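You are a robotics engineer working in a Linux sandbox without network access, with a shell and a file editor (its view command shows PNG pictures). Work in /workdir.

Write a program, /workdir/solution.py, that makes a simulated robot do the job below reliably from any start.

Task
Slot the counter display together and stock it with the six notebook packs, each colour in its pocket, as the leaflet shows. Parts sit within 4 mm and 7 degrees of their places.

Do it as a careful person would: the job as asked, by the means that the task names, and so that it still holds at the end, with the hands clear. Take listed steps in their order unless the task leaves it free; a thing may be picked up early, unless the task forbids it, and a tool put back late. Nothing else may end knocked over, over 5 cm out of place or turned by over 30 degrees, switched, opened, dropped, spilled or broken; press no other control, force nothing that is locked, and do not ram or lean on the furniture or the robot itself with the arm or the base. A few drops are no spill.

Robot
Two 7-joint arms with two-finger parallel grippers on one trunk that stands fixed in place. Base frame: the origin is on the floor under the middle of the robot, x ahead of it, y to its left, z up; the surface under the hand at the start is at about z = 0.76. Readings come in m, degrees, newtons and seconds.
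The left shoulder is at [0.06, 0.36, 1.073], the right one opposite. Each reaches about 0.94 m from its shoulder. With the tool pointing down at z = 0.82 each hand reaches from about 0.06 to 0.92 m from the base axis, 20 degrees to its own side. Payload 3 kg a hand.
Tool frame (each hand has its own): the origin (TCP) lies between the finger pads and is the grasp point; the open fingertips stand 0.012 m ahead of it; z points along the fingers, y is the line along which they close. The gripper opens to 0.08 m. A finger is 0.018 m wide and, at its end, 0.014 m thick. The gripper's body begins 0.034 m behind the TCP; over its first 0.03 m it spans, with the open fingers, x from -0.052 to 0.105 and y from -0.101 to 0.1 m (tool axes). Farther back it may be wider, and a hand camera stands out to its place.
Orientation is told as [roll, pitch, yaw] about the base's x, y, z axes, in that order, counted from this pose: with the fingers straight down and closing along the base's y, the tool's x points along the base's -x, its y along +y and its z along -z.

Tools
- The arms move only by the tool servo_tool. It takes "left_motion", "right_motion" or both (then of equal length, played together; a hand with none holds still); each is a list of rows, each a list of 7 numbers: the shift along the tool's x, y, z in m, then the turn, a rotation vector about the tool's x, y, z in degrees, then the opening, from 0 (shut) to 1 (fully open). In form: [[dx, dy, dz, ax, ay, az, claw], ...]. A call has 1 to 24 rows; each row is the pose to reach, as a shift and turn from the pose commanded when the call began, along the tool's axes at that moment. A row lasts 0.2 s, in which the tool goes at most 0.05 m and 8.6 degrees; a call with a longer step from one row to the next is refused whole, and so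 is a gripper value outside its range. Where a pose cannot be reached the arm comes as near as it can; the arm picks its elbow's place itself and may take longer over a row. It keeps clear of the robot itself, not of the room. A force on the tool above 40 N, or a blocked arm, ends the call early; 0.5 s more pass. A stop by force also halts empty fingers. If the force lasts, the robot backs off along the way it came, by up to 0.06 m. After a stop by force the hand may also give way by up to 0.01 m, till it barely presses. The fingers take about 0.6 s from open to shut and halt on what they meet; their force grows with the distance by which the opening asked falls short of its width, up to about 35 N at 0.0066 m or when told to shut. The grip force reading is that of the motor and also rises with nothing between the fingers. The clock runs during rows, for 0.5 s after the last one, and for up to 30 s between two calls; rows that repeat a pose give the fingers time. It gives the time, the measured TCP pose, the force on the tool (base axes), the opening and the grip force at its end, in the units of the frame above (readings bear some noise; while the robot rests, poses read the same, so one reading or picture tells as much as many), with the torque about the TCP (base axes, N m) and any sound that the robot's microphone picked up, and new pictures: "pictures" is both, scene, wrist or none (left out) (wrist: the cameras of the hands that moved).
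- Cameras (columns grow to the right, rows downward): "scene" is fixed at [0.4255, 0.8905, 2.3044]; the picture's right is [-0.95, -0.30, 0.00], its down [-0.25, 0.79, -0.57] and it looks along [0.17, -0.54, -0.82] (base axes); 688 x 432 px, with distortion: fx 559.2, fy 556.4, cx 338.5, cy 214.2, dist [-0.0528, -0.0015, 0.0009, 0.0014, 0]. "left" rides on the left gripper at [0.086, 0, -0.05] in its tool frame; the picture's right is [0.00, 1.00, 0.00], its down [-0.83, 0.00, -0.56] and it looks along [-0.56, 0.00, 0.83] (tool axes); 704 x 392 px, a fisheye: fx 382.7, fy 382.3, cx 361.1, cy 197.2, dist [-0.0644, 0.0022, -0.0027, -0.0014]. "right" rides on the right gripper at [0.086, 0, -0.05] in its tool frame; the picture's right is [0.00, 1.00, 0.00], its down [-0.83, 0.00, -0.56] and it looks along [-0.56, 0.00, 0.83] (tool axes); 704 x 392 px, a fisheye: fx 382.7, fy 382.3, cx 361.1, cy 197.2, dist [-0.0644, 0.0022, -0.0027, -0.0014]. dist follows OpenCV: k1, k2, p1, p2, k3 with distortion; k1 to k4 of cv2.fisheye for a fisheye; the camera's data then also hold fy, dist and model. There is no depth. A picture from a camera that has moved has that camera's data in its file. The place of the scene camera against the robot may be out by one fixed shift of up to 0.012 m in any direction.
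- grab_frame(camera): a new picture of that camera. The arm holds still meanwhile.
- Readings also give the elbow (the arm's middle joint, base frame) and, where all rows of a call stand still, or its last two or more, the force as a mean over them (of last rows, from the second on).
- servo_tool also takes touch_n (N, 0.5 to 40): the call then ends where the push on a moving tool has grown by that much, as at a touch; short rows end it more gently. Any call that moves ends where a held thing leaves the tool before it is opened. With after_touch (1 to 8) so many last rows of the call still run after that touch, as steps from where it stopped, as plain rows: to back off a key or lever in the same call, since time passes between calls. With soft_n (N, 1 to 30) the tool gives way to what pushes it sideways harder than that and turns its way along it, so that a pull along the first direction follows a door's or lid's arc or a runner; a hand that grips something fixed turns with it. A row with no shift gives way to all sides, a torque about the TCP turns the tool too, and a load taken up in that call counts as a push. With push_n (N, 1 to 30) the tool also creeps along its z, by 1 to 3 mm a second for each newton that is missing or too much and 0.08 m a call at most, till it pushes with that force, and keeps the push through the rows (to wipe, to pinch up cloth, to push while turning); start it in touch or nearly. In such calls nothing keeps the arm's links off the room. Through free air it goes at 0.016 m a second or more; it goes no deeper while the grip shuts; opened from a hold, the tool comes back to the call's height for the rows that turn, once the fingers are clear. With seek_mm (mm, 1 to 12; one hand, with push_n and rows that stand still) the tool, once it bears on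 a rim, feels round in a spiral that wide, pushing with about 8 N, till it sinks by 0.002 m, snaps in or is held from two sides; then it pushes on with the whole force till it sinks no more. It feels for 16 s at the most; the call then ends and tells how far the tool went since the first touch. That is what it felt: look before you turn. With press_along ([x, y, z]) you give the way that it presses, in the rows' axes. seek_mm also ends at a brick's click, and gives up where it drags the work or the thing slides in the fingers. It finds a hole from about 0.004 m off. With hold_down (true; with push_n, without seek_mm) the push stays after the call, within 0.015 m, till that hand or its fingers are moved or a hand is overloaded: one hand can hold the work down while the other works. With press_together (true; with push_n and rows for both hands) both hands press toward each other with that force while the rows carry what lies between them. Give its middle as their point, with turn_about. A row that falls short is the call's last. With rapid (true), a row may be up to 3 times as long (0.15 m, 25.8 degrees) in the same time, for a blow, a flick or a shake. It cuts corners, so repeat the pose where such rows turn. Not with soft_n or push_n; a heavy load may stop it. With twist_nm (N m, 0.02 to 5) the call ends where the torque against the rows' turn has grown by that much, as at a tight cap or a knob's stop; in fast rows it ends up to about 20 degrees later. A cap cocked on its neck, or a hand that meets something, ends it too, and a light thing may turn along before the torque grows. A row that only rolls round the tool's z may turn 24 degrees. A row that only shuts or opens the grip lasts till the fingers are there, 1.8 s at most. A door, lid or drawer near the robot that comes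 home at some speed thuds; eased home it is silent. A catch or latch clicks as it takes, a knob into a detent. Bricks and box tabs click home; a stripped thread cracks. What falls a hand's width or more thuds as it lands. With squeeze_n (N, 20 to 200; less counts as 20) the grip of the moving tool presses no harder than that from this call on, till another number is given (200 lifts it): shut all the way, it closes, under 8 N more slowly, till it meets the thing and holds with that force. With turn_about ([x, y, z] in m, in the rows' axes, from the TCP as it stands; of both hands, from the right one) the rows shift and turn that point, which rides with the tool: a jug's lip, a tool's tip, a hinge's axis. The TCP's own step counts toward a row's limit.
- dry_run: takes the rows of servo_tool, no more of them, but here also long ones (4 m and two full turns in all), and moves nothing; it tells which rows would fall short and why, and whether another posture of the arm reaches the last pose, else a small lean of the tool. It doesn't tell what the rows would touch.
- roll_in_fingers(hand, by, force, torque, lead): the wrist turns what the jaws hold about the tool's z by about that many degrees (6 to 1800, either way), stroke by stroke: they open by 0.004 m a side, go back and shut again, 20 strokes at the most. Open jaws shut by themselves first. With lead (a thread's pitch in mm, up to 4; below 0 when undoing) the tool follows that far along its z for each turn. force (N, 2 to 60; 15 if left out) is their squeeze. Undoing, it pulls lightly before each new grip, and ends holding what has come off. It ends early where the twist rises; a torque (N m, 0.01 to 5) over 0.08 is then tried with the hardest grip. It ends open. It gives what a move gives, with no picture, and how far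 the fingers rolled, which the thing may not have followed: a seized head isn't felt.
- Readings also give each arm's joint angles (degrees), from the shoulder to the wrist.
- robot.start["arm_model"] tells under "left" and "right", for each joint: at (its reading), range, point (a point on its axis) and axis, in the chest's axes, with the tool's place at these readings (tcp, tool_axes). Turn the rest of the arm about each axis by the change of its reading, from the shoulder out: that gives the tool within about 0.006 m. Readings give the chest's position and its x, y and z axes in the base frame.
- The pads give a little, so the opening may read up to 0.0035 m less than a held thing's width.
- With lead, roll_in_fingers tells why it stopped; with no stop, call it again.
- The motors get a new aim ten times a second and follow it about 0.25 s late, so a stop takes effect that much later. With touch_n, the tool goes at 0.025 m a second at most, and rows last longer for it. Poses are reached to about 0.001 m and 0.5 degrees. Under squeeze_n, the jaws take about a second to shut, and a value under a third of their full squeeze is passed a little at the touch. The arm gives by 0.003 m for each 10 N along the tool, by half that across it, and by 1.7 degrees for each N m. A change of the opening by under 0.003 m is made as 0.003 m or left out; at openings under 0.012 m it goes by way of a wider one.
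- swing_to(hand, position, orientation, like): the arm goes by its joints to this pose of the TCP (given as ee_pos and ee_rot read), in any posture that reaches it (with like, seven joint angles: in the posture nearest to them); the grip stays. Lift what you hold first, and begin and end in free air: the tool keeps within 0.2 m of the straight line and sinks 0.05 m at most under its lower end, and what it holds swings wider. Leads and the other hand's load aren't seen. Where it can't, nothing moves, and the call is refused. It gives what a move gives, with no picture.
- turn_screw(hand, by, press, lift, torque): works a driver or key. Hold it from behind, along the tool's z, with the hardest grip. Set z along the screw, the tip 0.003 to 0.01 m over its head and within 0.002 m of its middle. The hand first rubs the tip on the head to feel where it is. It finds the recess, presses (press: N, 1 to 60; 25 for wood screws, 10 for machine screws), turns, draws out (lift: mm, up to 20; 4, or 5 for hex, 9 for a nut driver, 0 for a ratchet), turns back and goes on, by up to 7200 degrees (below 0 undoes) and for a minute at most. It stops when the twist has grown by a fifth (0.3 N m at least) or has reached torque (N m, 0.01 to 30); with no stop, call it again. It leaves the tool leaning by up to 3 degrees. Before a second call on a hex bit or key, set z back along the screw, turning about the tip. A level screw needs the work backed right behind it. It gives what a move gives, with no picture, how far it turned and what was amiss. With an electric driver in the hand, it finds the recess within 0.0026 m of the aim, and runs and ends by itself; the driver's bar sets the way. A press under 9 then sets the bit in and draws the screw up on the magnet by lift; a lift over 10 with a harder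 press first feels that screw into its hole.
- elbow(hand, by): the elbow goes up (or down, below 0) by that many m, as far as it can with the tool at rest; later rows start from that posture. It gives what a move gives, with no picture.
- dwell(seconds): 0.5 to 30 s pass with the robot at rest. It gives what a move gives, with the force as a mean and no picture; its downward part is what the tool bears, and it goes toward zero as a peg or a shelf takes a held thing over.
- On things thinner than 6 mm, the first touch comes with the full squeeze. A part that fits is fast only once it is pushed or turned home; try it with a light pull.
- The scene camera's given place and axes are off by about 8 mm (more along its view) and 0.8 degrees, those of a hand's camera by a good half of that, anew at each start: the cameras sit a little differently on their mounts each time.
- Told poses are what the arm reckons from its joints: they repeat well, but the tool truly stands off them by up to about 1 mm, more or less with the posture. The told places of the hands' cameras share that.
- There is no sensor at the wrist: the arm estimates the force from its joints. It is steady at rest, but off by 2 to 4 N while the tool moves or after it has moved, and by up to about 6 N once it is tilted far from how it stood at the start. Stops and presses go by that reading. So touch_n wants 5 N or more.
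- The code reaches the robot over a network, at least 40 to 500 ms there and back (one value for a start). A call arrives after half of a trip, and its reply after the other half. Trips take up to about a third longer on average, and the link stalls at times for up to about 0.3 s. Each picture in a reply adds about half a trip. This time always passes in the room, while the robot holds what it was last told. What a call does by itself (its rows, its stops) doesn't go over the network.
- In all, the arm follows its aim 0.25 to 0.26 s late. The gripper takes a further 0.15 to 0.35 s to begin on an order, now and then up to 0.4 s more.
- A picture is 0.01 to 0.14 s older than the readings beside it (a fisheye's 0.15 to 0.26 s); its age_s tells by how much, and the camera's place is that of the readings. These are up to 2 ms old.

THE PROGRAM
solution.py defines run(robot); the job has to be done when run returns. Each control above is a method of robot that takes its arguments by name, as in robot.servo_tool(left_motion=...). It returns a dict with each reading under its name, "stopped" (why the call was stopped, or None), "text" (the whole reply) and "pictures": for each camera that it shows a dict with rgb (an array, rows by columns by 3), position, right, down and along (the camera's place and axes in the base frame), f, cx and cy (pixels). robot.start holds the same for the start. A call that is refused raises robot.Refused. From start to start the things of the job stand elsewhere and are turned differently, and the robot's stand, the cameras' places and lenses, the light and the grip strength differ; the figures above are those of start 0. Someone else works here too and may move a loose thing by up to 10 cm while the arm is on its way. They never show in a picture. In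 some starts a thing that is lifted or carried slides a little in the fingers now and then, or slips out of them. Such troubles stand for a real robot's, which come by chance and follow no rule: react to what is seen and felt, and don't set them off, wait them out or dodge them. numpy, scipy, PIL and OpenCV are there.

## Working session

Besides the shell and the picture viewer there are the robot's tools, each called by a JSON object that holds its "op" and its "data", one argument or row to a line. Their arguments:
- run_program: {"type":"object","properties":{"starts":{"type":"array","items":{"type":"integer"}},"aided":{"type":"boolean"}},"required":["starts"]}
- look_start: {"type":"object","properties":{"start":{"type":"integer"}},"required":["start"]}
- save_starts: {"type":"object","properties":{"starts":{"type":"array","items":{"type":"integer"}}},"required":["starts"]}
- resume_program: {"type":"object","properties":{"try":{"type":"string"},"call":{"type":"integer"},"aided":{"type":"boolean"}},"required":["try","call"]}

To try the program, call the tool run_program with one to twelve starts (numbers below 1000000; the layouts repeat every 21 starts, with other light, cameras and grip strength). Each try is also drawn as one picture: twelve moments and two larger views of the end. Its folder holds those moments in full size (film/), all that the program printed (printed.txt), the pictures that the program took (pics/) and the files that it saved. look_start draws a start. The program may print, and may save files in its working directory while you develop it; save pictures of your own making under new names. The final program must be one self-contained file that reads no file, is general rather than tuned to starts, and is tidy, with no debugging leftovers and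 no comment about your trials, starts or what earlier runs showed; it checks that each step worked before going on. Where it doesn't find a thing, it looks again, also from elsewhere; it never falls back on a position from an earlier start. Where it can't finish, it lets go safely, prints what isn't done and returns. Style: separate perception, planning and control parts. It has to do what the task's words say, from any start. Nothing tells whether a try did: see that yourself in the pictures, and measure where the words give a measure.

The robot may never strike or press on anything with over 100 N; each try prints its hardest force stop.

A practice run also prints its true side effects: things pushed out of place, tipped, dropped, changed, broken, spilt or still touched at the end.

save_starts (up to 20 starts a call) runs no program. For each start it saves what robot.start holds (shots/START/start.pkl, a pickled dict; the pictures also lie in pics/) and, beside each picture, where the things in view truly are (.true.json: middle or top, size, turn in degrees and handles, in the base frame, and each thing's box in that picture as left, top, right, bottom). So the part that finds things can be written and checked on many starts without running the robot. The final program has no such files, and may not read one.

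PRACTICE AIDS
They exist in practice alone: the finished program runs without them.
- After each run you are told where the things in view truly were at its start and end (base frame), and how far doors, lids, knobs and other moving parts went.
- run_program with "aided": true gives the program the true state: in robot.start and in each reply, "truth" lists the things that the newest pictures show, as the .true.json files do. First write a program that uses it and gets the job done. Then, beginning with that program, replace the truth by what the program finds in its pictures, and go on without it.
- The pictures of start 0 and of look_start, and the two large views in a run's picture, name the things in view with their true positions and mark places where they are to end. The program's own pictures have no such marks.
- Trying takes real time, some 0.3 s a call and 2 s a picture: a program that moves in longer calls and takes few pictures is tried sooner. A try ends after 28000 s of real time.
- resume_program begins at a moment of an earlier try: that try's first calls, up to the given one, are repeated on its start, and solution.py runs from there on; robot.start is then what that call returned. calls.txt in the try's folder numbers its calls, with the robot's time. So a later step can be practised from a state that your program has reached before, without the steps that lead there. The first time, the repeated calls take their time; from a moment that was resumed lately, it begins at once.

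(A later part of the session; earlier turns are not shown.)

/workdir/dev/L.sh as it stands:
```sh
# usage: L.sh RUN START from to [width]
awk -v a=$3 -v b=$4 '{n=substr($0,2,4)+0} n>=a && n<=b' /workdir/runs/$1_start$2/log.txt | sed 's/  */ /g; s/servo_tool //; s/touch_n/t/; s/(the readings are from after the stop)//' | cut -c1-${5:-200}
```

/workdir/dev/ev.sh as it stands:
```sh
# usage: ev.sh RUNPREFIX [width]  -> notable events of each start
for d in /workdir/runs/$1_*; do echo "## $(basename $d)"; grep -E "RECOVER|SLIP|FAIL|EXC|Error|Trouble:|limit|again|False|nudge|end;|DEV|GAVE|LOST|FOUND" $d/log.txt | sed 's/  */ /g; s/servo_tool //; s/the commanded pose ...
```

```bash
cd /workdir && bash dev/ev.sh 028 190 | awk '{k=$0; sub(/^\[[^]]*\]/,"",k); if (k!=p1 && k!=p2) print; p2=p1; p1=k}'
```

```text
## 028_start21
[ 173 374.7] Trouble: the left hand has lost what it held
[ 173 374.7] RECOVER
[ 173 374.7] SLIP/LOST panel (758.4 72.5 970.2 | 0.30 -0.80 151.60)
[ 190 398.7] FOUND panel 4 (637.9 128.6 809.2 | 90.36 42.97 -114.58) rel (-183.7 101.5 49.2 | 90.36 42.97 -23.04) sup 0.85
[ 190 398.7] Trouble: the panel cannot be gripped where it is
[ 190 398.7] RECOVER
[ 194 410.1] GAVE UP on panel the panel cannot be gripped where it is
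[ 197 417.1] RECOVER
[ 201 421.7] GAVE UP on panel the panel cannot be gripped where it is
[ 231 471.2] Trouble: the price board cannot be gripped where it is
[ 231 471.2] RECOVER
[ 238 480.6] GAVE UP on price board the price board cannot be gripped where it is
[ 241 486.2] Trouble: the low board cannot be gripped where it is
[ 241 486.2] RECOVER
[ 245 491.0] GAVE UP on low board the low board cannot be gripped where it is
[ 277 532.1] Trouble: the high board has slid in the fingers
[ 277 532.1] RECOVER
[ 348 591.6] GAVE UP on high board the high board has slid in the fingers
[ 425 727.7] Trouble: there is no free way for the left hand
[ 425 727.7] RECOVER
[ 427 730.2] GAVE UP on low riser there is no free way for the left hand
[ 568 963.2] Trouble: the right hand has lost what it held
[ 568 963.2] RECOVER
[ 568 963.2] SLIP/LOST red pack (534.9 -24.3 934.5 | 0.20 0.10 -91.10)
[ 586 990.3] confirm plinth False (0.00 0.00 0.00 | 0.00 0.00 0.00) sup 0.46
[ 586 990.3] confirm panel False (0.00 0.00 0.00 | 0.00 0.00 0.00) sup 0.04
[ 586 990.3] FOUND red pack 4 (646.1 -76.8 774.8 | -90.69 -0.15 -92.69) rel (20.9 114.7 14.8 | -90.69 -0.15 -1.11) sup 0.79
[ 586 990.3] Trouble: there is no room for the low riser
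[ 586 990.3] RECOVER
[ 590 1020.2] GAVE UP on red pack there is no room for the low riser
[ 623 1097.9] Trouble: the green pack does not go in
[ 623 1097.9] RECOVER
[ 673 1144.6] Trouble: the green pack cannot be handed over
[ 675 1147.1] GAVE UP on green pack the green pack cannot be handed over
[ 751 1270.5] part purple pack False (-0.55 -0.19 -0.40 | 0.04 0.06 0.21) sup 0.33
[ 751 1270.5] SLIP/LOST purple pack (556.8 -107.9 845.6 | 0.04 0.06 -91.63)
[ 752 1270.5] Trouble: the purple pack does not sit in its place
[ 752 1270.5] RECOVER
[ 767 1296.1] confirm panel False (0.00 0.00 0.00 | 0.00 0.00 0.00) sup 0.06
[ 767 1296.1] NOT FOUND purple pack 4 (556.8 -107.9 845.6 | 0.04 0.06 -91.63) rel (54.7 26.2 85.6 | 0.04 0.06 0.17) sup 0.28
[ 773 1313.6] confirm panel False (0.00 0.00 0.00 | 0.00 0.00 0.00) sup 0.09
[ 773 1313.6] NOT FOUND purple pack 6 (556.8 -107.9 845.6 | 0.04 0.06 -91.63) rel (55.5 25.9 85.6 | 0.04 0.06 0.29) sup 0.25
[ 785 1346.1] confirm panel False (0.00 0.00 0.00 | 0.00 0.00 0.00) sup 0.10
[ 785 1346.1] NOT FOUND purple pack 6 (556.8 -107.9 845.6 | 0.04 0.06 -91.63) rel (53.8 26.0 85.6 | 0.04 0.06 0.16) sup 0.24
[ 791 1366.9] confirm panel False (0.00 0.00 0.00 | 0.00 0.00 0.00) sup 0.09
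[ 791 1366.9] NOT FOUND purple pack 8 (556.8 -107.9 845.6 | 0.04 0.06 -91.63) rel (54.0 26.1 85.6 | 0.04 0.06 0.06) sup 0.22
[ 803 1401.4] NOT FOUND purple pack 6 (556.8 -107.9 845.6 | 0.04 0.06 -91.63) rel (54.4 26.1 85.6 | 0.04 0.06 0.12) sup 0.23
[ 809 1420.3] NOT FOUND purple pack 8 (556.8 -107.9 845.6 | 0.04 0.06 -91.63) rel (54.2 25.7 85.6 | 0.04 0.06 0.17) sup 0.23
[ 822 1454.3] NOT FOUND purple pack 6 (556.8 -107.9 845.6 | 0.04 0.06 -91.63) rel (55.2 26.0 85.6 | 0.04 0.06 -0.08) sup 0.26
[ 828 1475.3] NOT FOUND purple pack 8 (556.8 -107.9 845.6 | 0.04 0.06 -91.63) rel (55.0 26.0 85.6 | 0.04 0.06 -0.05) sup 0.25
[ 828 1475.3] Trouble: the purple pack is lost
[ 828 1475.3] RECOVER
[ 845 1514.4] confirm panel False (0.00 0.00 0.00 | 0.00 0.00 0.00) sup 0.08
[ 845 1514.4] NOT FOUND purple pack 4 (556.8 -107.9 845.6 | 0.04 0.06 -91.63) rel (54.6 26.1 85.6 | 0.04 0.06 0.26) sup 0.27
[ 851 1533.4] confirm panel False (0.00 0.00 0.00 | 0.00 0.00 0.00) sup 0.12
[ 851 1533.4] NOT FOUND purple pack 6 (556.8 -107.9 845.6 | 0.04 0.06 -91.63) rel (54.7 25.9 85.6 | 0.04 0.06 0.31) sup 0.26
[ 864 1566.2] confirm panel False (0.00 0.00 0.00 | 0.00 0.00 0.00) sup 0.11
[ 864 1566.2] NOT FOUND purple pack 6 (556.8 -107.9 845.6 | 0.04 0.06 -91.63) rel (54.3 26.3 85.6 | 0.04 0.06 0.21) sup 0.27
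[ 871 1590.9] confirm panel False (0.00 0.00 0.00 | 0.00 0.00 0.00) sup 0.09
[ 871 1590.9] NOT FOUND purple pack 8 (556.8 -107.9 845.6 | 0.04 0.06 -91.63) rel (54.1 26.5 85.6 | 0.04 0.06 0.19) sup 0.21
[ 883 1626.3] NOT FOUND purple pack 6 (556.8 -107.9 845.6 | 0.04 0.06 -91.63) rel (54.5 26.2 85.6 | 0.04 0.06 0.03) sup 0.22
[ 889 1646.8] NOT FOUND purple pack 8 (556.8 -107.9 845.6 | 0.04 0.06 -91.63) rel (54.3 25.9 85.6 | 0.04 0.06 0.10) sup 0.21
[ 902 1681.6] NOT FOUND purple pack 6 (556.8 -107.9 845.6 | 0.04 0.06 -91.63) rel (55.5 25.9 85.6 | 0.04 0.06 0.04) sup 0.24
[ 908 1703.5] NOT FOUND purple pack 8 (556.8 -107.9 845.6 | 0.04 0.06 -91.63) rel (55.3 26.1 85.6 | 0.04 0.06 0.03) sup 0.26
[ 908 1703.5] Trouble: the purple pack is lost
[ 908 1703.5] RECOVER
[ 926 1743.1] confirm panel False (0.00 0.00 0.00 | 0.00 0.00 0.00) sup 0.07
[ 926 1743.1] NOT FOUND purple pack 4 (556.8 -107.9 845.6 | 0.04 0.06 -91.63) rel (55.1 26.0 85.6 | 0.04 0.06 0.14) sup 0.26
[ 932 1760.7] confirm panel False (0.00 0.00 0.00 | 0.00 0.00 0.00) sup 0.09
[ 932 1760.7] NOT FOUND purple pack 6 (556.8 -107.9 845.6 | 0.04 0.06 -91.63) rel (55.8 25.9 85.6 | 0.04 0.06 0.24) sup 0.24
[ 944 1793.3] confirm panel False (0.00 0.00 0.00 | 0.00 0.00 0.00) sup 0.08
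[ 944 1793.3] NOT FOUND purple pack 6 (556.8 -107.9 845.6 | 0.04 0.06 -91.63) rel (54.4 26.2 85.6 | 0.04 0.06 0.46) sup 0.25
[ 950 1816.0] confirm panel False (0.00 0.00 0.00 | 0.00 0.00 0.00) sup 0.09
[ 950 1816.0] NOT FOUND purple pack 8 (556.8 -107.9 845.6 | 0.04 0.06 -91.63) rel (54.2 26.1 85.6 | 0.04 0.06 0.18) sup 0.24
[ 962 1851.4] NOT FOUND purple pack 6 (556.8 -107.9 845.6 | 0.04 0.06 -91.63) rel (54.7 26.1 85.6 | 0.04 0.06 0.16) sup 0.24
[ 968 1872.0] NOT FOUND purple pack 8 (556.8 -107.9 845.6 | 0.04 0.06 -91.63) rel (54.1 25.6 85.6 | 0.04 0.06 0.15) sup 0.24
[ 982 1911.6] NOT FOUND purple pack 6 (556.8 -107.9 845.6 | 0.04 0.06 -91.63) rel (56.9 25.9 85.6 | 0.04 0.06 -0.03) sup 0.26
[ 990 1938.1] NOT FOUND purple pack 8 (556.8 -107.9 845.6 | 0.04 0.06 -91.63) rel (56.5 26.1 85.6 | 0.04 0.06 -0.04) sup 0.26
[ 990 1938.1] Trouble: the purple pack is lost
[ 990 1938.1] RECOVER
[1007 1974.2] confirm panel False (0.00 0.00 0.00 | 0.00 0.00 0.00) sup 0.07
[1007 1974.2] NOT FOUND purple pack 4 (556.8 -107.9 845.6 | 0.04 0.06 -91.63) rel (54.9 26.5 85.6 | 0.04 0.06 -0.13) sup 0.26
[1013 1992.3] confirm panel False (0.00 0.00 0.00 | 0.00 0.00 0.00) sup 0.08
[1013 1992.3] NOT FOUND purple pack 6 (556.8 -107.9 845.6 | 0.04 0.06 -91.63) rel (54.6 26.2 85.6 | 0.04 0.06 -0.01) sup 0.25
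[1025 2024.4] confirm panel False (0.00 0.00 0.00 | 0.00 0.00 0.00) sup 0.10
[1025 2024.4] NOT FOUND purple pack 6 (556.8 -107.9 845.6 | 0.04 0.06 -91.63) rel (54.3 25.7 85.6 | 0.04 0.06 -0.06) sup 0.25
[1031 2043.5] confirm panel False (0.00 0.00 0.00 | 0.00 0.00 0.00) sup 0.09
[1031 2043.5] NOT FOUND purple pack 8 (556.8 -107.9 845.6 | 0.04 0.06 -91.63) rel (54.3 26.0 85.6 | 0.04 0.06 -0.09) sup 0.23
[1043 2077.7] NOT FOUND purple pack 6 (556.8 -107.9 845.6 | 0.04 0.06 -91.63) rel (54.6 25.9 85.6 | 0.04 0.06 0.17) sup 0.23
[1049 2099.5] NOT FOUND purple pack 8 (556.8 -107.9 845.6 | 0.04 0.06 -91.63) rel (55.0 26.0 85.6 | 0.04 0.06 0.06) sup 0.22
[1062 2134.6] NOT FOUND purple pack 6 (556.8 -107.9 845.6 | 0.04 0.06 -91.63) rel (55.8 26.0 85.6 | 0.04 0.06 -0.04) sup 0.23
[1068 2154.6] NOT FOUND purple pack 8 (556.8 -107.9 845.6 | 0.04 0.06 -91.63) rel (56.0 26.0 85.6 | 0.04 0.06 -0.10) sup 0.24
[1068 2154.6] Trouble: the purple pack is lost
[1068 2154.6] GAVE UP on purple pack the purple pack is lost
[1088 2199.3] confirm plinth False (0.00 0.00 0.00 | 0.00 0.00 0.00) sup 0.42
[1090 2202.7] find_again plinth True (2.02 -1.54 -0.00 | 0.00 -0.00 -0.57)
[1176 2349.4] end; cpu 516
## 028_start23
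[ 70 188.9] confirm plinth False (0.00 0.00 0.00 | 0.00 0.00 0.00) sup 0.09
[ 74 196.3] find_again plinth True (-1.32 -208.75 0.00 | -0.00 -0.00 -3.72)
[ 84 219.1] confirm plinth False (0.00 0.00 0.00 | 0.00 0.00 0.00) sup 0.01
[ 88 225.9] find_again plinth True (6.64 -125.04 0.00 | -0.00 -0.00 -3.36)
[ 102 254.3] find_again plinth True (3.30 -108.68 0.00 | -0.00 -0.00 -6.24)
[ 112 276.0] confirm plinth False (0.00 0.00 0.00 | 0.00 0.00 0.00) sup 0.13
[ 116 283.7] find_again plinth True (2.35 -57.57 0.00 | -0.00 -0.00 -7.37)
[ 450 982.7] confirm plinth False (0.00 0.00 0.00 | 0.00 0.00 0.00) sup 0.38
[ 452 986.1] find_again plinth True (0.48 1.35 -0.00 | 0.00 0.00 -0.48)
[ 457 994.2] confirm plinth False (0.00 0.00 0.00 | 0.00 0.00 0.00) sup 0.37
[ 459 996.9] find_again plinth True (-0.74 -0.37 -0.00 | 0.00 0.00 -0.11)
[ 469 1010.1] confirm plinth False (0.00 0.00 0.00 | 0.00 0.00 0.00) sup 0.40
[ 471 1012.9] find_again plinth True (0.18 -0.22 0.37 | -0.11 -0.03 -0.15)
[ 486 1036.6] Trouble: the tall board has slid in the fingers
[ 486 1036.6] RECOVER
[ 510 1085.2] confirm plinth False (0.00 0.00 0.00 | 0.00 0.00 0.00) sup 0.38
[ 512 1088.7] find_again plinth True (-3.49 0.34 0.01 | 0.00 -0.00 0.09)
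[ 516 1095.7] confirm plinth False (0.00 0.00 0.00 | 0.00 0.00 0.00) sup 0.42
[ 518 1099.9] find_again plinth False (0.00 -0.00 0.00 | -0.00 0.00 0.00)
[ 520 1107.5] find_again plinth True (-0.58 1.19 1.30 | 0.19 0.12 -0.88)
[ 546 1160.2] confirm board rack False (0.00 0.00 0.00 | 0.00 0.00 0.00) sup 0.00
[ 549 1168.6] find_again board rack False (0.00 0.00 0.00 | -0.00 -0.00 0.00)
[ 552 1174.6] find_again board rack False (-0.00 0.00 0.00 | 0.00 -0.00 -0.00)
[ 555 1182.0] find_again board rack False (0.00 0.00 0.00 | 0.00 0.00 -0.00)
[ 561 1202.9] find_again board rack False (0.00 0.00 0.00 | -0.00 0.00 -0.00)
[ 564 1218.0] find_again board rack False (-0.00 0.00 0.00 | 0.00 0.00 0.00)
[ 564 1218.0] Trouble: the board rack is lost
[ 564 1218.0] RECOVER
[ 571 1240.4] confirm board rack False (0.00 0.00 0.00 | 0.00 0.00 0.00) sup 0.00
[ 574 1245.8] find_again board rack False (-0.00 0.00 0.00 | 0.00 0.00 0.00)
[ 577 1251.5] find_again board rack False (0.00 0.00 0.00 | 0.00 0.00 -0.00)
[ 580 1258.3] find_again board rack False (0.00 0.00 0.00 | -0.00 -0.00 0.00)
[ 589 1291.9] find_again board rack False (-0.00 0.00 0.00 | 0.00 0.00 0.00)
[ 589 1291.9] Trouble: the board rack is lost
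[ 589 1291.9] RECOVER
[ 596 1313.3] confirm board rack False (0.00 0.00 0.00 | 0.00 0.00 0.00) sup 0.00
[ 599 1318.8] find_again board rack False (0.00 0.00 0.00 | 0.00 -0.00 0.00)
[ 602 1324.4] find_again board rack False (0.00 0.00 0.00 | 0.00 0.00 -0.00)
[ 605 1331.3] find_again board rack False (0.00 0.00 0.00 | 0.00 -0.00 -0.00)
[ 608 1343.3] find_again board rack False (-0.00 0.00 0.00 | 0.00 0.00 -0.00)
[ 611 1352.0] find_again board rack False (0.00 0.00 0.00 | -0.00 -0.00 -0.00)
[ 615 1369.2] find_again board rack False (0.00 0.00 0.00 | 0.00 0.00 -0.00)
[ 615 1369.2] Trouble: the board rack is lost
[ 615 1369.2] RECOVER
[ 622 1390.7] confirm board rack False (0.00 0.00 0.00 | 0.00 0.00 0.00) sup 0.00
[ 625 1396.0] find_again board rack False (0.00 0.00 0.00 | 0.00 -0.00 0.00)
[ 631 1408.2] find_again board rack False (0.00 0.00 0.00 | 0.00 0.00 0.00)
[ 634 1420.1] find_again board rack False (0.00 0.00 0.00 | -0.00 0.00 -0.00)
[ 640 1443.1] find_again board rack False (0.00 -0.00 0.00 | -0.00 -0.00 -0.00)
[ 640 1443.1] Trouble: the board rack is lost
[ 640 1443.1] RECOVER
[ 647 1466.5] confirm board rack False (0.00 0.00 0.00 | 0.00 0.00 0.00) sup 0.00
[ 650 1472.8] find_again board rack False (-0.00 -0.00 0.00 | 0.00 -0.00 0.00)
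[ 653 1479.0] find_again board rack False (0.00 0.00 0.00 | -0.00 0.00 -0.00)
[ 656 1486.2] find_again board rack False (0.00 0.00 0.00 | 0.00 -0.00 0.00)
[ 660 1501.9] find_again board rack False (-0.00 0.00 0.00 | -0.00 -0.00 0.00)
[ 663 1510.8] find_again board rack False (0.00 0.00 0.00 | 0.00 -0.00 -0.00)
[ 667 1533.6] find_again board rack False (0.00 0.00 0.00 | 0.00 0.00 -0.00)
[ 667 1533.6] Trouble: the board rack is lost
[ 673 1554.1] end; cpu 220
## 028_start24
[ 105 205.5] . {} STOP row 22 (right hand): the force on the tool passed its limit at 40 N (the readings are from after the stop); the commande r [ 0.4645 -0.0416 0.7984] F[0.7, 1.8, 1.7] w0
[ 134 249.4] Trouble: the plinth could not be brought within reach
[ 134 249.4] RECOVER
[ 417 754.4] nudge low riser (465.0 330.6 760.0 | 0.00 0.00 90.00)
[ 646 1131.7] Trouble: the right hand has lost what it held
[ 646 1131.7] RECOVER
[ 646 1131.7] SLIP/LOST tall riser (562.4 -315.3 959.9 | 0.10 0.10 169.90)
[ 663 1160.7] FOUND tall riser 4 (554.7 -342.6 772.6 | -89.42 0.36 168.37) rel (263.5 9.4 12.6 | -89.42 0.36 -99.58) sup 0.93
[ 664 1170.4] Trouble: the tall riser cannot be gripped where it is
[ 664 1170.4] RECOVER
[ 668 1177.6] GAVE UP on tall riser the tall riser cannot be gripped where it is
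[ 911 1590.3] Trouble: there is no room for the tall riser
[ 911 1590.3] RECOVER
[ 918 1659.5] GAVE UP on post there is no room for the tall riser
[ 956 1750.1] part header False (-0.00 -0.12 -0.18 | -0.12 0.13 0.32) sup 0.29
[ 956 1750.1] SLIP/LOST header (630.6 -82.5 998.3 | -0.12 0.13 -91.99)
[ 957 1750.1] Trouble: the header does not sit in its place
[ 957 1750.1] RECOVER
[ 972 1780.3] FOUND header 4 (629.0 -117.2 911.1 | 177.89 -89.70 -90.49) rel (35.6 74.6 151.1 | 177.89 -89.70 1.77) sup 0.76
[ 972 1780.3] Trouble: there is no room for the tall riser
[ 972 1780.3] RECOVER
[ 976 1815.2] GAVE UP on header there is no room for the tall riser
[ 985 1857.8] end; cpu 498
## 028_start25
[ 62 136.3] confirm plinth False (0.00 0.00 0.00 | 0.00 0.00 0.00) sup 0.06
[ 66 141.8] find_again plinth True (-27.00 186.76 -0.00 | 0.00 0.00 -174.79)
[ 131 268.6] confirm plinth False (0.00 0.00 0.00 | 0.00 0.00 0.00) sup 0.10
[ 135 274.4] find_again plinth True (18.37 -193.69 -0.00 | -0.00 -0.00 -174.16)
[ 142 287.5] . {} STOP row 8 (left hand): the force on the tool passed its limit at 40 N (the readings are from after the stop); the commanded l [0.6459 0.0525 0.7987] F[-1.5, -0.6, -0.3] w0
[ 153 303.4] confirm plinth False (0.00 0.00 0.00 | 0.00 0.00 0.00) sup 0.14
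[ 157 309.0] find_again plinth True (1.17 191.36 -0.00 | 0.00 -0.00 1.92)
[ 167 329.3] confirm plinth False (0.00 0.00 0.00 | 0.00 0.00 0.00) sup 0.06
[ 171 335.0] find_again plinth True (6.20 125.47 0.00 | 0.00 0.00 0.05)
[ 199 374.5] Trouble: the plinth could not be brought within reach
[ 199 374.5] RECOVER
[ 241 461.4] . {'push_n': 12, 'press_together': True} STOP row 12 (left hand): the force on the tool passed its limit at 40 N (the readings are from after the stop); the commanded l [0.5034 
[ 535 974.0] Trouble: the high board has slid in the fingers
[ 535 974.0] RECOVER
[ 535 974.0] Trouble: the high board cannot be handed over
[ 535 974.0] GAVE UP on high board the high board cannot be handed over
[ 696 1243.0] part tall riser False (-0.67 -0.16 -0.06 | 0.25 -0.01 0.01) sup 0.11
[ 696 1243.0] SLIP/LOST tall riser (557.7 87.8 785.9 | 0.25 -0.01 -88.78)
[ 697 1243.0] Trouble: the tall riser does not sit in its place
[ 697 1243.0] RECOVER
[ 713 1272.8] FOUND tall riser 4 (560.2 69.6 898.8 | 5.19 -30.89 -90.76) rel (-36.6 28.5 138.8 | 5.19 -30.89 -2.01) sup 0.80
[1084 1914.2] end; cpu 136
## 028_start26
[ 39 104.7] nudge low riser (592.6 -220.7 760.0 | -0.00 0.00 64.09)
[ 74 181.2] confirm plinth False (0.00 0.00 0.00 | 0.00 0.00 0.00) sup 0.05
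[ 78 192.7] find_again plinth True (12.41 11.15 0.00 | 0.00 0.00 55.70)
[ 92 216.6] confirm plinth False (0.00 0.00 0.00 | 0.00 0.00 0.00) sup 0.04
[ 96 226.4] find_again plinth True (5.66 14.00 -0.00 | -0.00 0.00 55.86)
[ 120 280.7] find_again plinth True (13.05 10.27 0.00 | 0.00 0.00 55.67)
[ 149 338.7] confirm plinth False (0.00 0.00 0.00 | 0.00 0.00 0.00) sup 0.05
[ 153 348.5] find_again plinth True (8.74 9.98 0.00 | 0.00 -0.00 55.81)
[ 185 429.3] . {'push_n': 12, 'press_together': True} STOP row 4 (left hand): the force on the tool passed its limit at 40 N (the readings are from after the stop); the commanded l [0.4853 0
[ 189 432.0] confirm plinth False (0.00 0.00 0.00 | 0.00 0.00 0.00) sup 0.07
[ 193 443.9] find_again plinth True (0.14 -2.09 0.00 | 0.00 0.00 29.71)
[ 199 459.0] Trouble: the plinth could not be brought within reach
[ 199 459.0] RECOVER
[ 212 486.7] . {'push_n': 12, 'press_together': True} STOP row 3 (left hand): the force on the tool passed its limit at 40 N (the readings are from after the stop); the commanded l [0.4868 0
[ 216 489.4] confirm plinth False (0.00 0.00 0.00 | 0.00 0.00 0.00) sup 0.08
[ 220 501.4] find_again plinth True (-1.43 -4.62 0.00 | 0.00 0.00 27.81)
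[ 991 2007.0] end; cpu 133
## 028_start27
[ 437 943.6] nudge low riser (465.0 285.3 760.0 | 0.00 0.00 90.00)
[ 441 955.6] confirm low riser False (0.00 0.00 0.00 | 0.00 0.00 0.00) sup 0.21
[ 441 955.6] SLIP/LOST low riser (465.0 285.3 760.0 | 0.00 0.00 90.00)
[ 456 984.9] FOUND low riser 4 (466.0 282.3 758.8 | -2.11 0.20 89.97) rel (-380.2 -72.8 -1.2 | -2.11 0.20 -179.42) sup 0.82
[ 456 984.9] EXC Traceback (most recent call last):
 File "solution.py", line 2322, in nudge
IndexError: list index out of range
[ 456 984.9] end; cpu 62
## 028_start29
[ 54 144.9] confirm plinth False (0.00 0.00 0.00 | 0.00 0.00 0.00) sup 0.15
[ 58 151.3] find_again plinth True (-3.67 97.83 -0.00 | 0.00 0.00 -0.06)
[ 829 1562.7] part header False (-3.00 -2.16 0.01 | -0.06 0.17 -0.50) sup 0.19
[ 829 1562.7] SLIP/LOST header (657.4 -33.3 998.5 | -0.06 0.17 -98.62)
[ 830 1562.7] Trouble: the header does not sit in its place
[ 830 1562.7] RECOVER
[ 844 1593.0] FOUND header 4 (703.4 170.0 787.8 | -92.24 -0.81 -110.82) rel (-210.5 89.5 27.8 | -92.24 -0.81 -12.85) sup 0.95
[ 847 1606.3] Trouble: the left hand was stopped in row 4 (left hand): the arm was blocked (forearm on something outside); 
[ 847 1606.3] TRAVEL FAIL left (741.8 156.8 857.2 | -2.26 -0.77 -110.78) -> (736.7 153.9 808.7 | -2.14 -0.77 -111.01) at (744.7 154.2 831.7 | -0.80 -1.00 -110.30) q [30.6, 46.1, -18.3, 83.6,
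[ 847 1606.3] RECOVER
[ 857 1619.6] close_on header left (-22.6 -12.0 37.5 | 90.00 0.00 0.00) tool (744.4 175.3 798.5 | -1.81 -0.74 -111.01) False w 0.0797
[ 900 1703.4] part header False (0.80 -0.30 0.48 | 0.71 0.66 0.29) sup 0.14
[ 900 1703.4] SLIP/LOST header (657.9 -36.9 999.0 | 0.71 0.66 -97.55)
[ 901 1703.4] Trouble: the header does not sit in its place
[ 901 1703.4] RECOVER
[ 914 1731.3] FOUND header 4 (704.4 187.1 786.2 | -90.27 -0.92 -110.47) rel (-227.9 88.3 26.2 | -90.27 -0.92 -12.47) sup 0.95
[ 918 1744.8] Trouble: the left hand was stopped in row 2 (left hand): the arm was blocked (forearm on something outside); 
[ 918 1744.8] TRAVEL FAIL left (740.4 174.9 857.5 | -0.25 -0.94 -110.42) -> (737.2 172.3 808.0 | -0.31 -0.97 -110.66) at (743.3 173.5 818.6 | 1.00 -1.10 -110.20) q [32.5, 44.5, -21.6, 87.8, 
[ 918 1744.8] RECOVER
[ 976 1845.1] part header False (2.15 -0.79 0.17 | 0.49 -0.18 0.34) sup 0.17
[ 976 1845.1] SLIP/LOST header (657.7 -38.6 998.7 | 0.49 -0.19 -97.53)
[ 977 1845.1] Trouble: the header does not sit in its place
[ 977 1845.1] GAVE UP on header the header does not sit in its place
[ 987 1864.3] end; cpu 140
## 028_start30
[ 52 131.0] confirm plinth False (0.00 0.00 0.00 | 0.00 0.00 0.00) sup 0.06
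[ 56 137.6] find_again plinth True (32.44 98.86 0.00 | 0.00 0.00 -9.36)
[ 100 214.8] . {} STOP row 6 (right hand): the force on the tool passed its limit at 56 N (the readings are from after the stop); the commanded r [0.48 0.0146 0.7981] F[1.8, 2.4, 0.2] w0.0
[ 119 248.0] . {} STOP row 2 (right hand): the force on the tool passed its limit at 42 N (the readings are from after the stop); the commanded r [0.479 0.0133 0.798 ] F[1.1, 2.5, 0.1] w0.0
[ 138 280.3] Trouble: the plinth could not be brought within reach
[ 138 280.3] RECOVER
[ 176 348.3] . {} STOP row 3 (right hand): the force on the tool passed its limit at 40 N (the readings are from after the stop); the commanded r [0.4819 0.0041 0.8011] F[3.4, 0.6, 1.8] w0.0
[ 301 614.9] Trouble: the left hand has lost what it held
[ 301 614.9] RECOVER
[ 301 614.9] SLIP/LOST low riser (470.9 256.0 794.7 | -0.10 -0.10 49.00)
[ 320 649.0] FOUND low riser 4 (471.9 254.7 758.5 | -1.37 0.13 29.12) rel (-316.4 -56.0 -1.5 | -1.37 0.13 118.99) sup 0.86
[ 404 820.1] Trouble: the left hand has lost what it held
[ 404 820.1] RECOVER
[ 404 820.1] SLIP/LOST price board (542.3 261.4 797.3 | -0.50 0.00 -91.20)
[ 423 851.6] FOUND price board 4 (541.7 263.1 765.8 | -0.40 -0.02 -91.22) rel (-324.1 13.4 5.8 | -0.40 -0.02 -1.39) sup 0.89
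[ 454 914.4] Trouble: the low board cannot be gripped where it is
[ 454 914.4] RECOVER
[ 466 932.4] GAVE UP on low board the low board cannot be gripped where it is
[ 897 1725.7] Trouble: the right hand fell short of its goal
[ 897 1725.7] TRAVEL FAIL right (599.7 -7.0 991.7 | 0.11 23.02 -180.00) -> (577.0 -6.9 1045.1 | 0.11 23.02 -180.00) at (590.2 -6.2 1015.2 | 0.40 22.80 180.00) q [25.1, 14.5, 10.0, 116.9, -29
[ 897 1725.7] RECOVER
[1027 1960.4] Trouble: the header does not go in
[1059 2009.2] end; cpu 137
```

```bash
cd /workdir && bash dev/L.sh 028 23 40 135 210 | grep -v "lower " | head -70
```

```text
[ 40 111.6] . {'t': 8.0} STOP row 20 (right hand): touch r [ 0.5155 -0.4293 0.792 ] F[-2.3, -1.7, 1.9] w0.0294
[ 45 124.8] confirm low riser True (-3.26 0.58 0.00 | -0.00 0.00 0.03) sup 0.92
[ 48 132.8] . {'t': 8.0} l [ 0.5317 -0.0151 0.7776] F[-0.2, -0.6, -0.4] w0.041
[ 53 140.1] close_on low riser left (0.0 0.0 18.0 | 0.00 0.00 0.00) tool (532.1 -14.7 778.0 | 0.00 -0.00 136.79) True w 0.0295
[ 53 140.1] lift low riser left
[ 54 142.0] put_down low riser (490.0 345.9 760.0 | 0.00 0.00 0.00)
[ 57 156.0] . {'t': 8.0} STOP row 20 (left hand): touch l [0.4916 0.3455 0.7788] F[-0.6, -0.4, 1.8] w0.0295
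[ 59 159.3] drag plinth right 20 (702.6 -71.9 798.0 | 0.00 0.00 90.00) (450.7 -54.5 798.0 | 0.00 0.00 90.00)
[ 61 168.4] unwind left [106.6, 35.7, -142.9, 147.9, 22.9, 63.9, -52.4] -> [13.7, -39.1, -43.1, 147.4, -27.8, 66.0, -10.1] 5.3s
[ 64 175.0] confirm plinth True (-0.88 -0.86 0.00 | 0.00 -0.00 0.01) sup 0.97
[ 66 179.7] . {'t': 6} STOP row 9 (right hand): touch r [ 0.702 -0.0727 0.7981] F[0.1, -2.2, 2.6] w0.0
[ 70 188.9] confirm plinth False (0.00 0.00 0.00 | 0.00 0.00 0.00) sup 0.09
[ 74 196.3] find_again plinth True (-1.32 -208.75 0.00 | -0.00 -0.00 -3.72)
[ 74 196.3] dragged to (738.8 -78.4 760.0 | -0.00 -0.00 81.52)
[ 74 196.3] drag plinth right 20 (659.5 -71.4 798.0 | 0.00 0.00 90.00) (450.7 -53.0 798.0 | 0.00 0.00 90.00)
[ 80 209.9] . {'t': 6} STOP row 9 (right hand): touch r [ 0.6588 -0.0713 0.7982] F[0.2, -1.7, 0.0] w0.0
[ 84 219.1] confirm plinth False (0.00 0.00 0.00 | 0.00 0.00 0.00) sup 0.01
[ 88 225.9] find_again plinth True (6.64 -125.04 0.00 | -0.00 -0.00 -3.36)
[ 88 225.9] dragged to (654.8 -73.7 760.0 | -0.00 -0.00 78.15)
[ 88 225.9] drag plinth right 20 (575.4 -65.0 798.0 | 0.00 0.00 90.00) (450.6 -51.3 798.0 | 0.00 0.00 90.00)
[ 92 234.0] confirm plinth True (-0.91 0.43 -0.00 | 0.00 0.00 0.01) sup 0.98
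[ 94 238.5] . {'t': 6} STOP row 9 (right hand): touch r [ 0.5756 -0.0652 0.7982] F[-0.7, -3.0, -1.0] w0.0
[ 98 247.6] confirm plinth False (0.00 0.00 0.00 | 0.00 0.00 0.00) sup 0.01
[ 102 254.3] find_again plinth True (3.30 -108.68 0.00 | -0.00 -0.00 -6.24)
[ 102 254.3] dragged to (637.3 -79.6 760.0 | -0.00 -0.00 71.92)
[ 102 254.3] drag plinth right 20 (558.4 -65.2 798.0 | 0.00 0.00 90.00) (451.1 -45.6 798.0 | 0.00 0.00 90.00)
[ 108 266.9] . {'t': 6} STOP row 9 (right hand): touch r [ 0.5587 -0.0647 0.7984] F[0.3, -2.0, 0.7] w0.0
[ 112 276.0] confirm plinth False (0.00 0.00 0.00 | 0.00 0.00 0.00) sup 0.13
[ 116 283.7] find_again plinth True (2.35 -57.57 0.00 | -0.00 -0.00 -7.37)
[ 116 283.7] dragged to (584.3 -75.6 760.0 | -0.00 -0.00 64.50)
[ 116 283.7] drag plinth right 20 (506.8 -53.3 798.0 | 0.00 0.00 90.00) (452.5 -37.7 798.0 | 0.00 0.00 90.00)
[ 122 296.9] . {'t': 6} STOP row 10 (right hand): touch r [ 0.5065 -0.0532 0.7981] F[-1.4, -2.1, 1.9] w0.0
[ 126 306.7] confirm plinth True (2.23 -41.24 -0.00 | 0.00 0.00 -6.23) sup 0.98
[ 126 306.7] dragged to (567.7 -76.0 760.0 | -0.00 0.00 58.23)
[ 126 306.7] drag plinth right 20 (493.7 -44.5 798.0 | 0.00 0.00 90.00) (456.0 -28.5 798.0 | 0.00 0.00 90.00)
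[ 131 314.9] . {'t': 6} STOP row 8 (right hand): touch r [ 0.4929 -0.0449 0.7983] F[1.4, -2.5, 0.4] w0.0
[ 135 323.9] confirm plinth True (-1.45 -25.72 -0.00 | -0.00 -0.00 -4.93) sup 0.98
[ 135 323.9] dragged to (554.2 -75.2 760.0 | -0.00 -0.00 53.31)
[ 135 323.9] drag plinth right 20 (486.6 -32.8 798.0 | 0.00 0.00 90.00) (462.4 -17.6 798.0 | 0.00 0.00 90.00)
```

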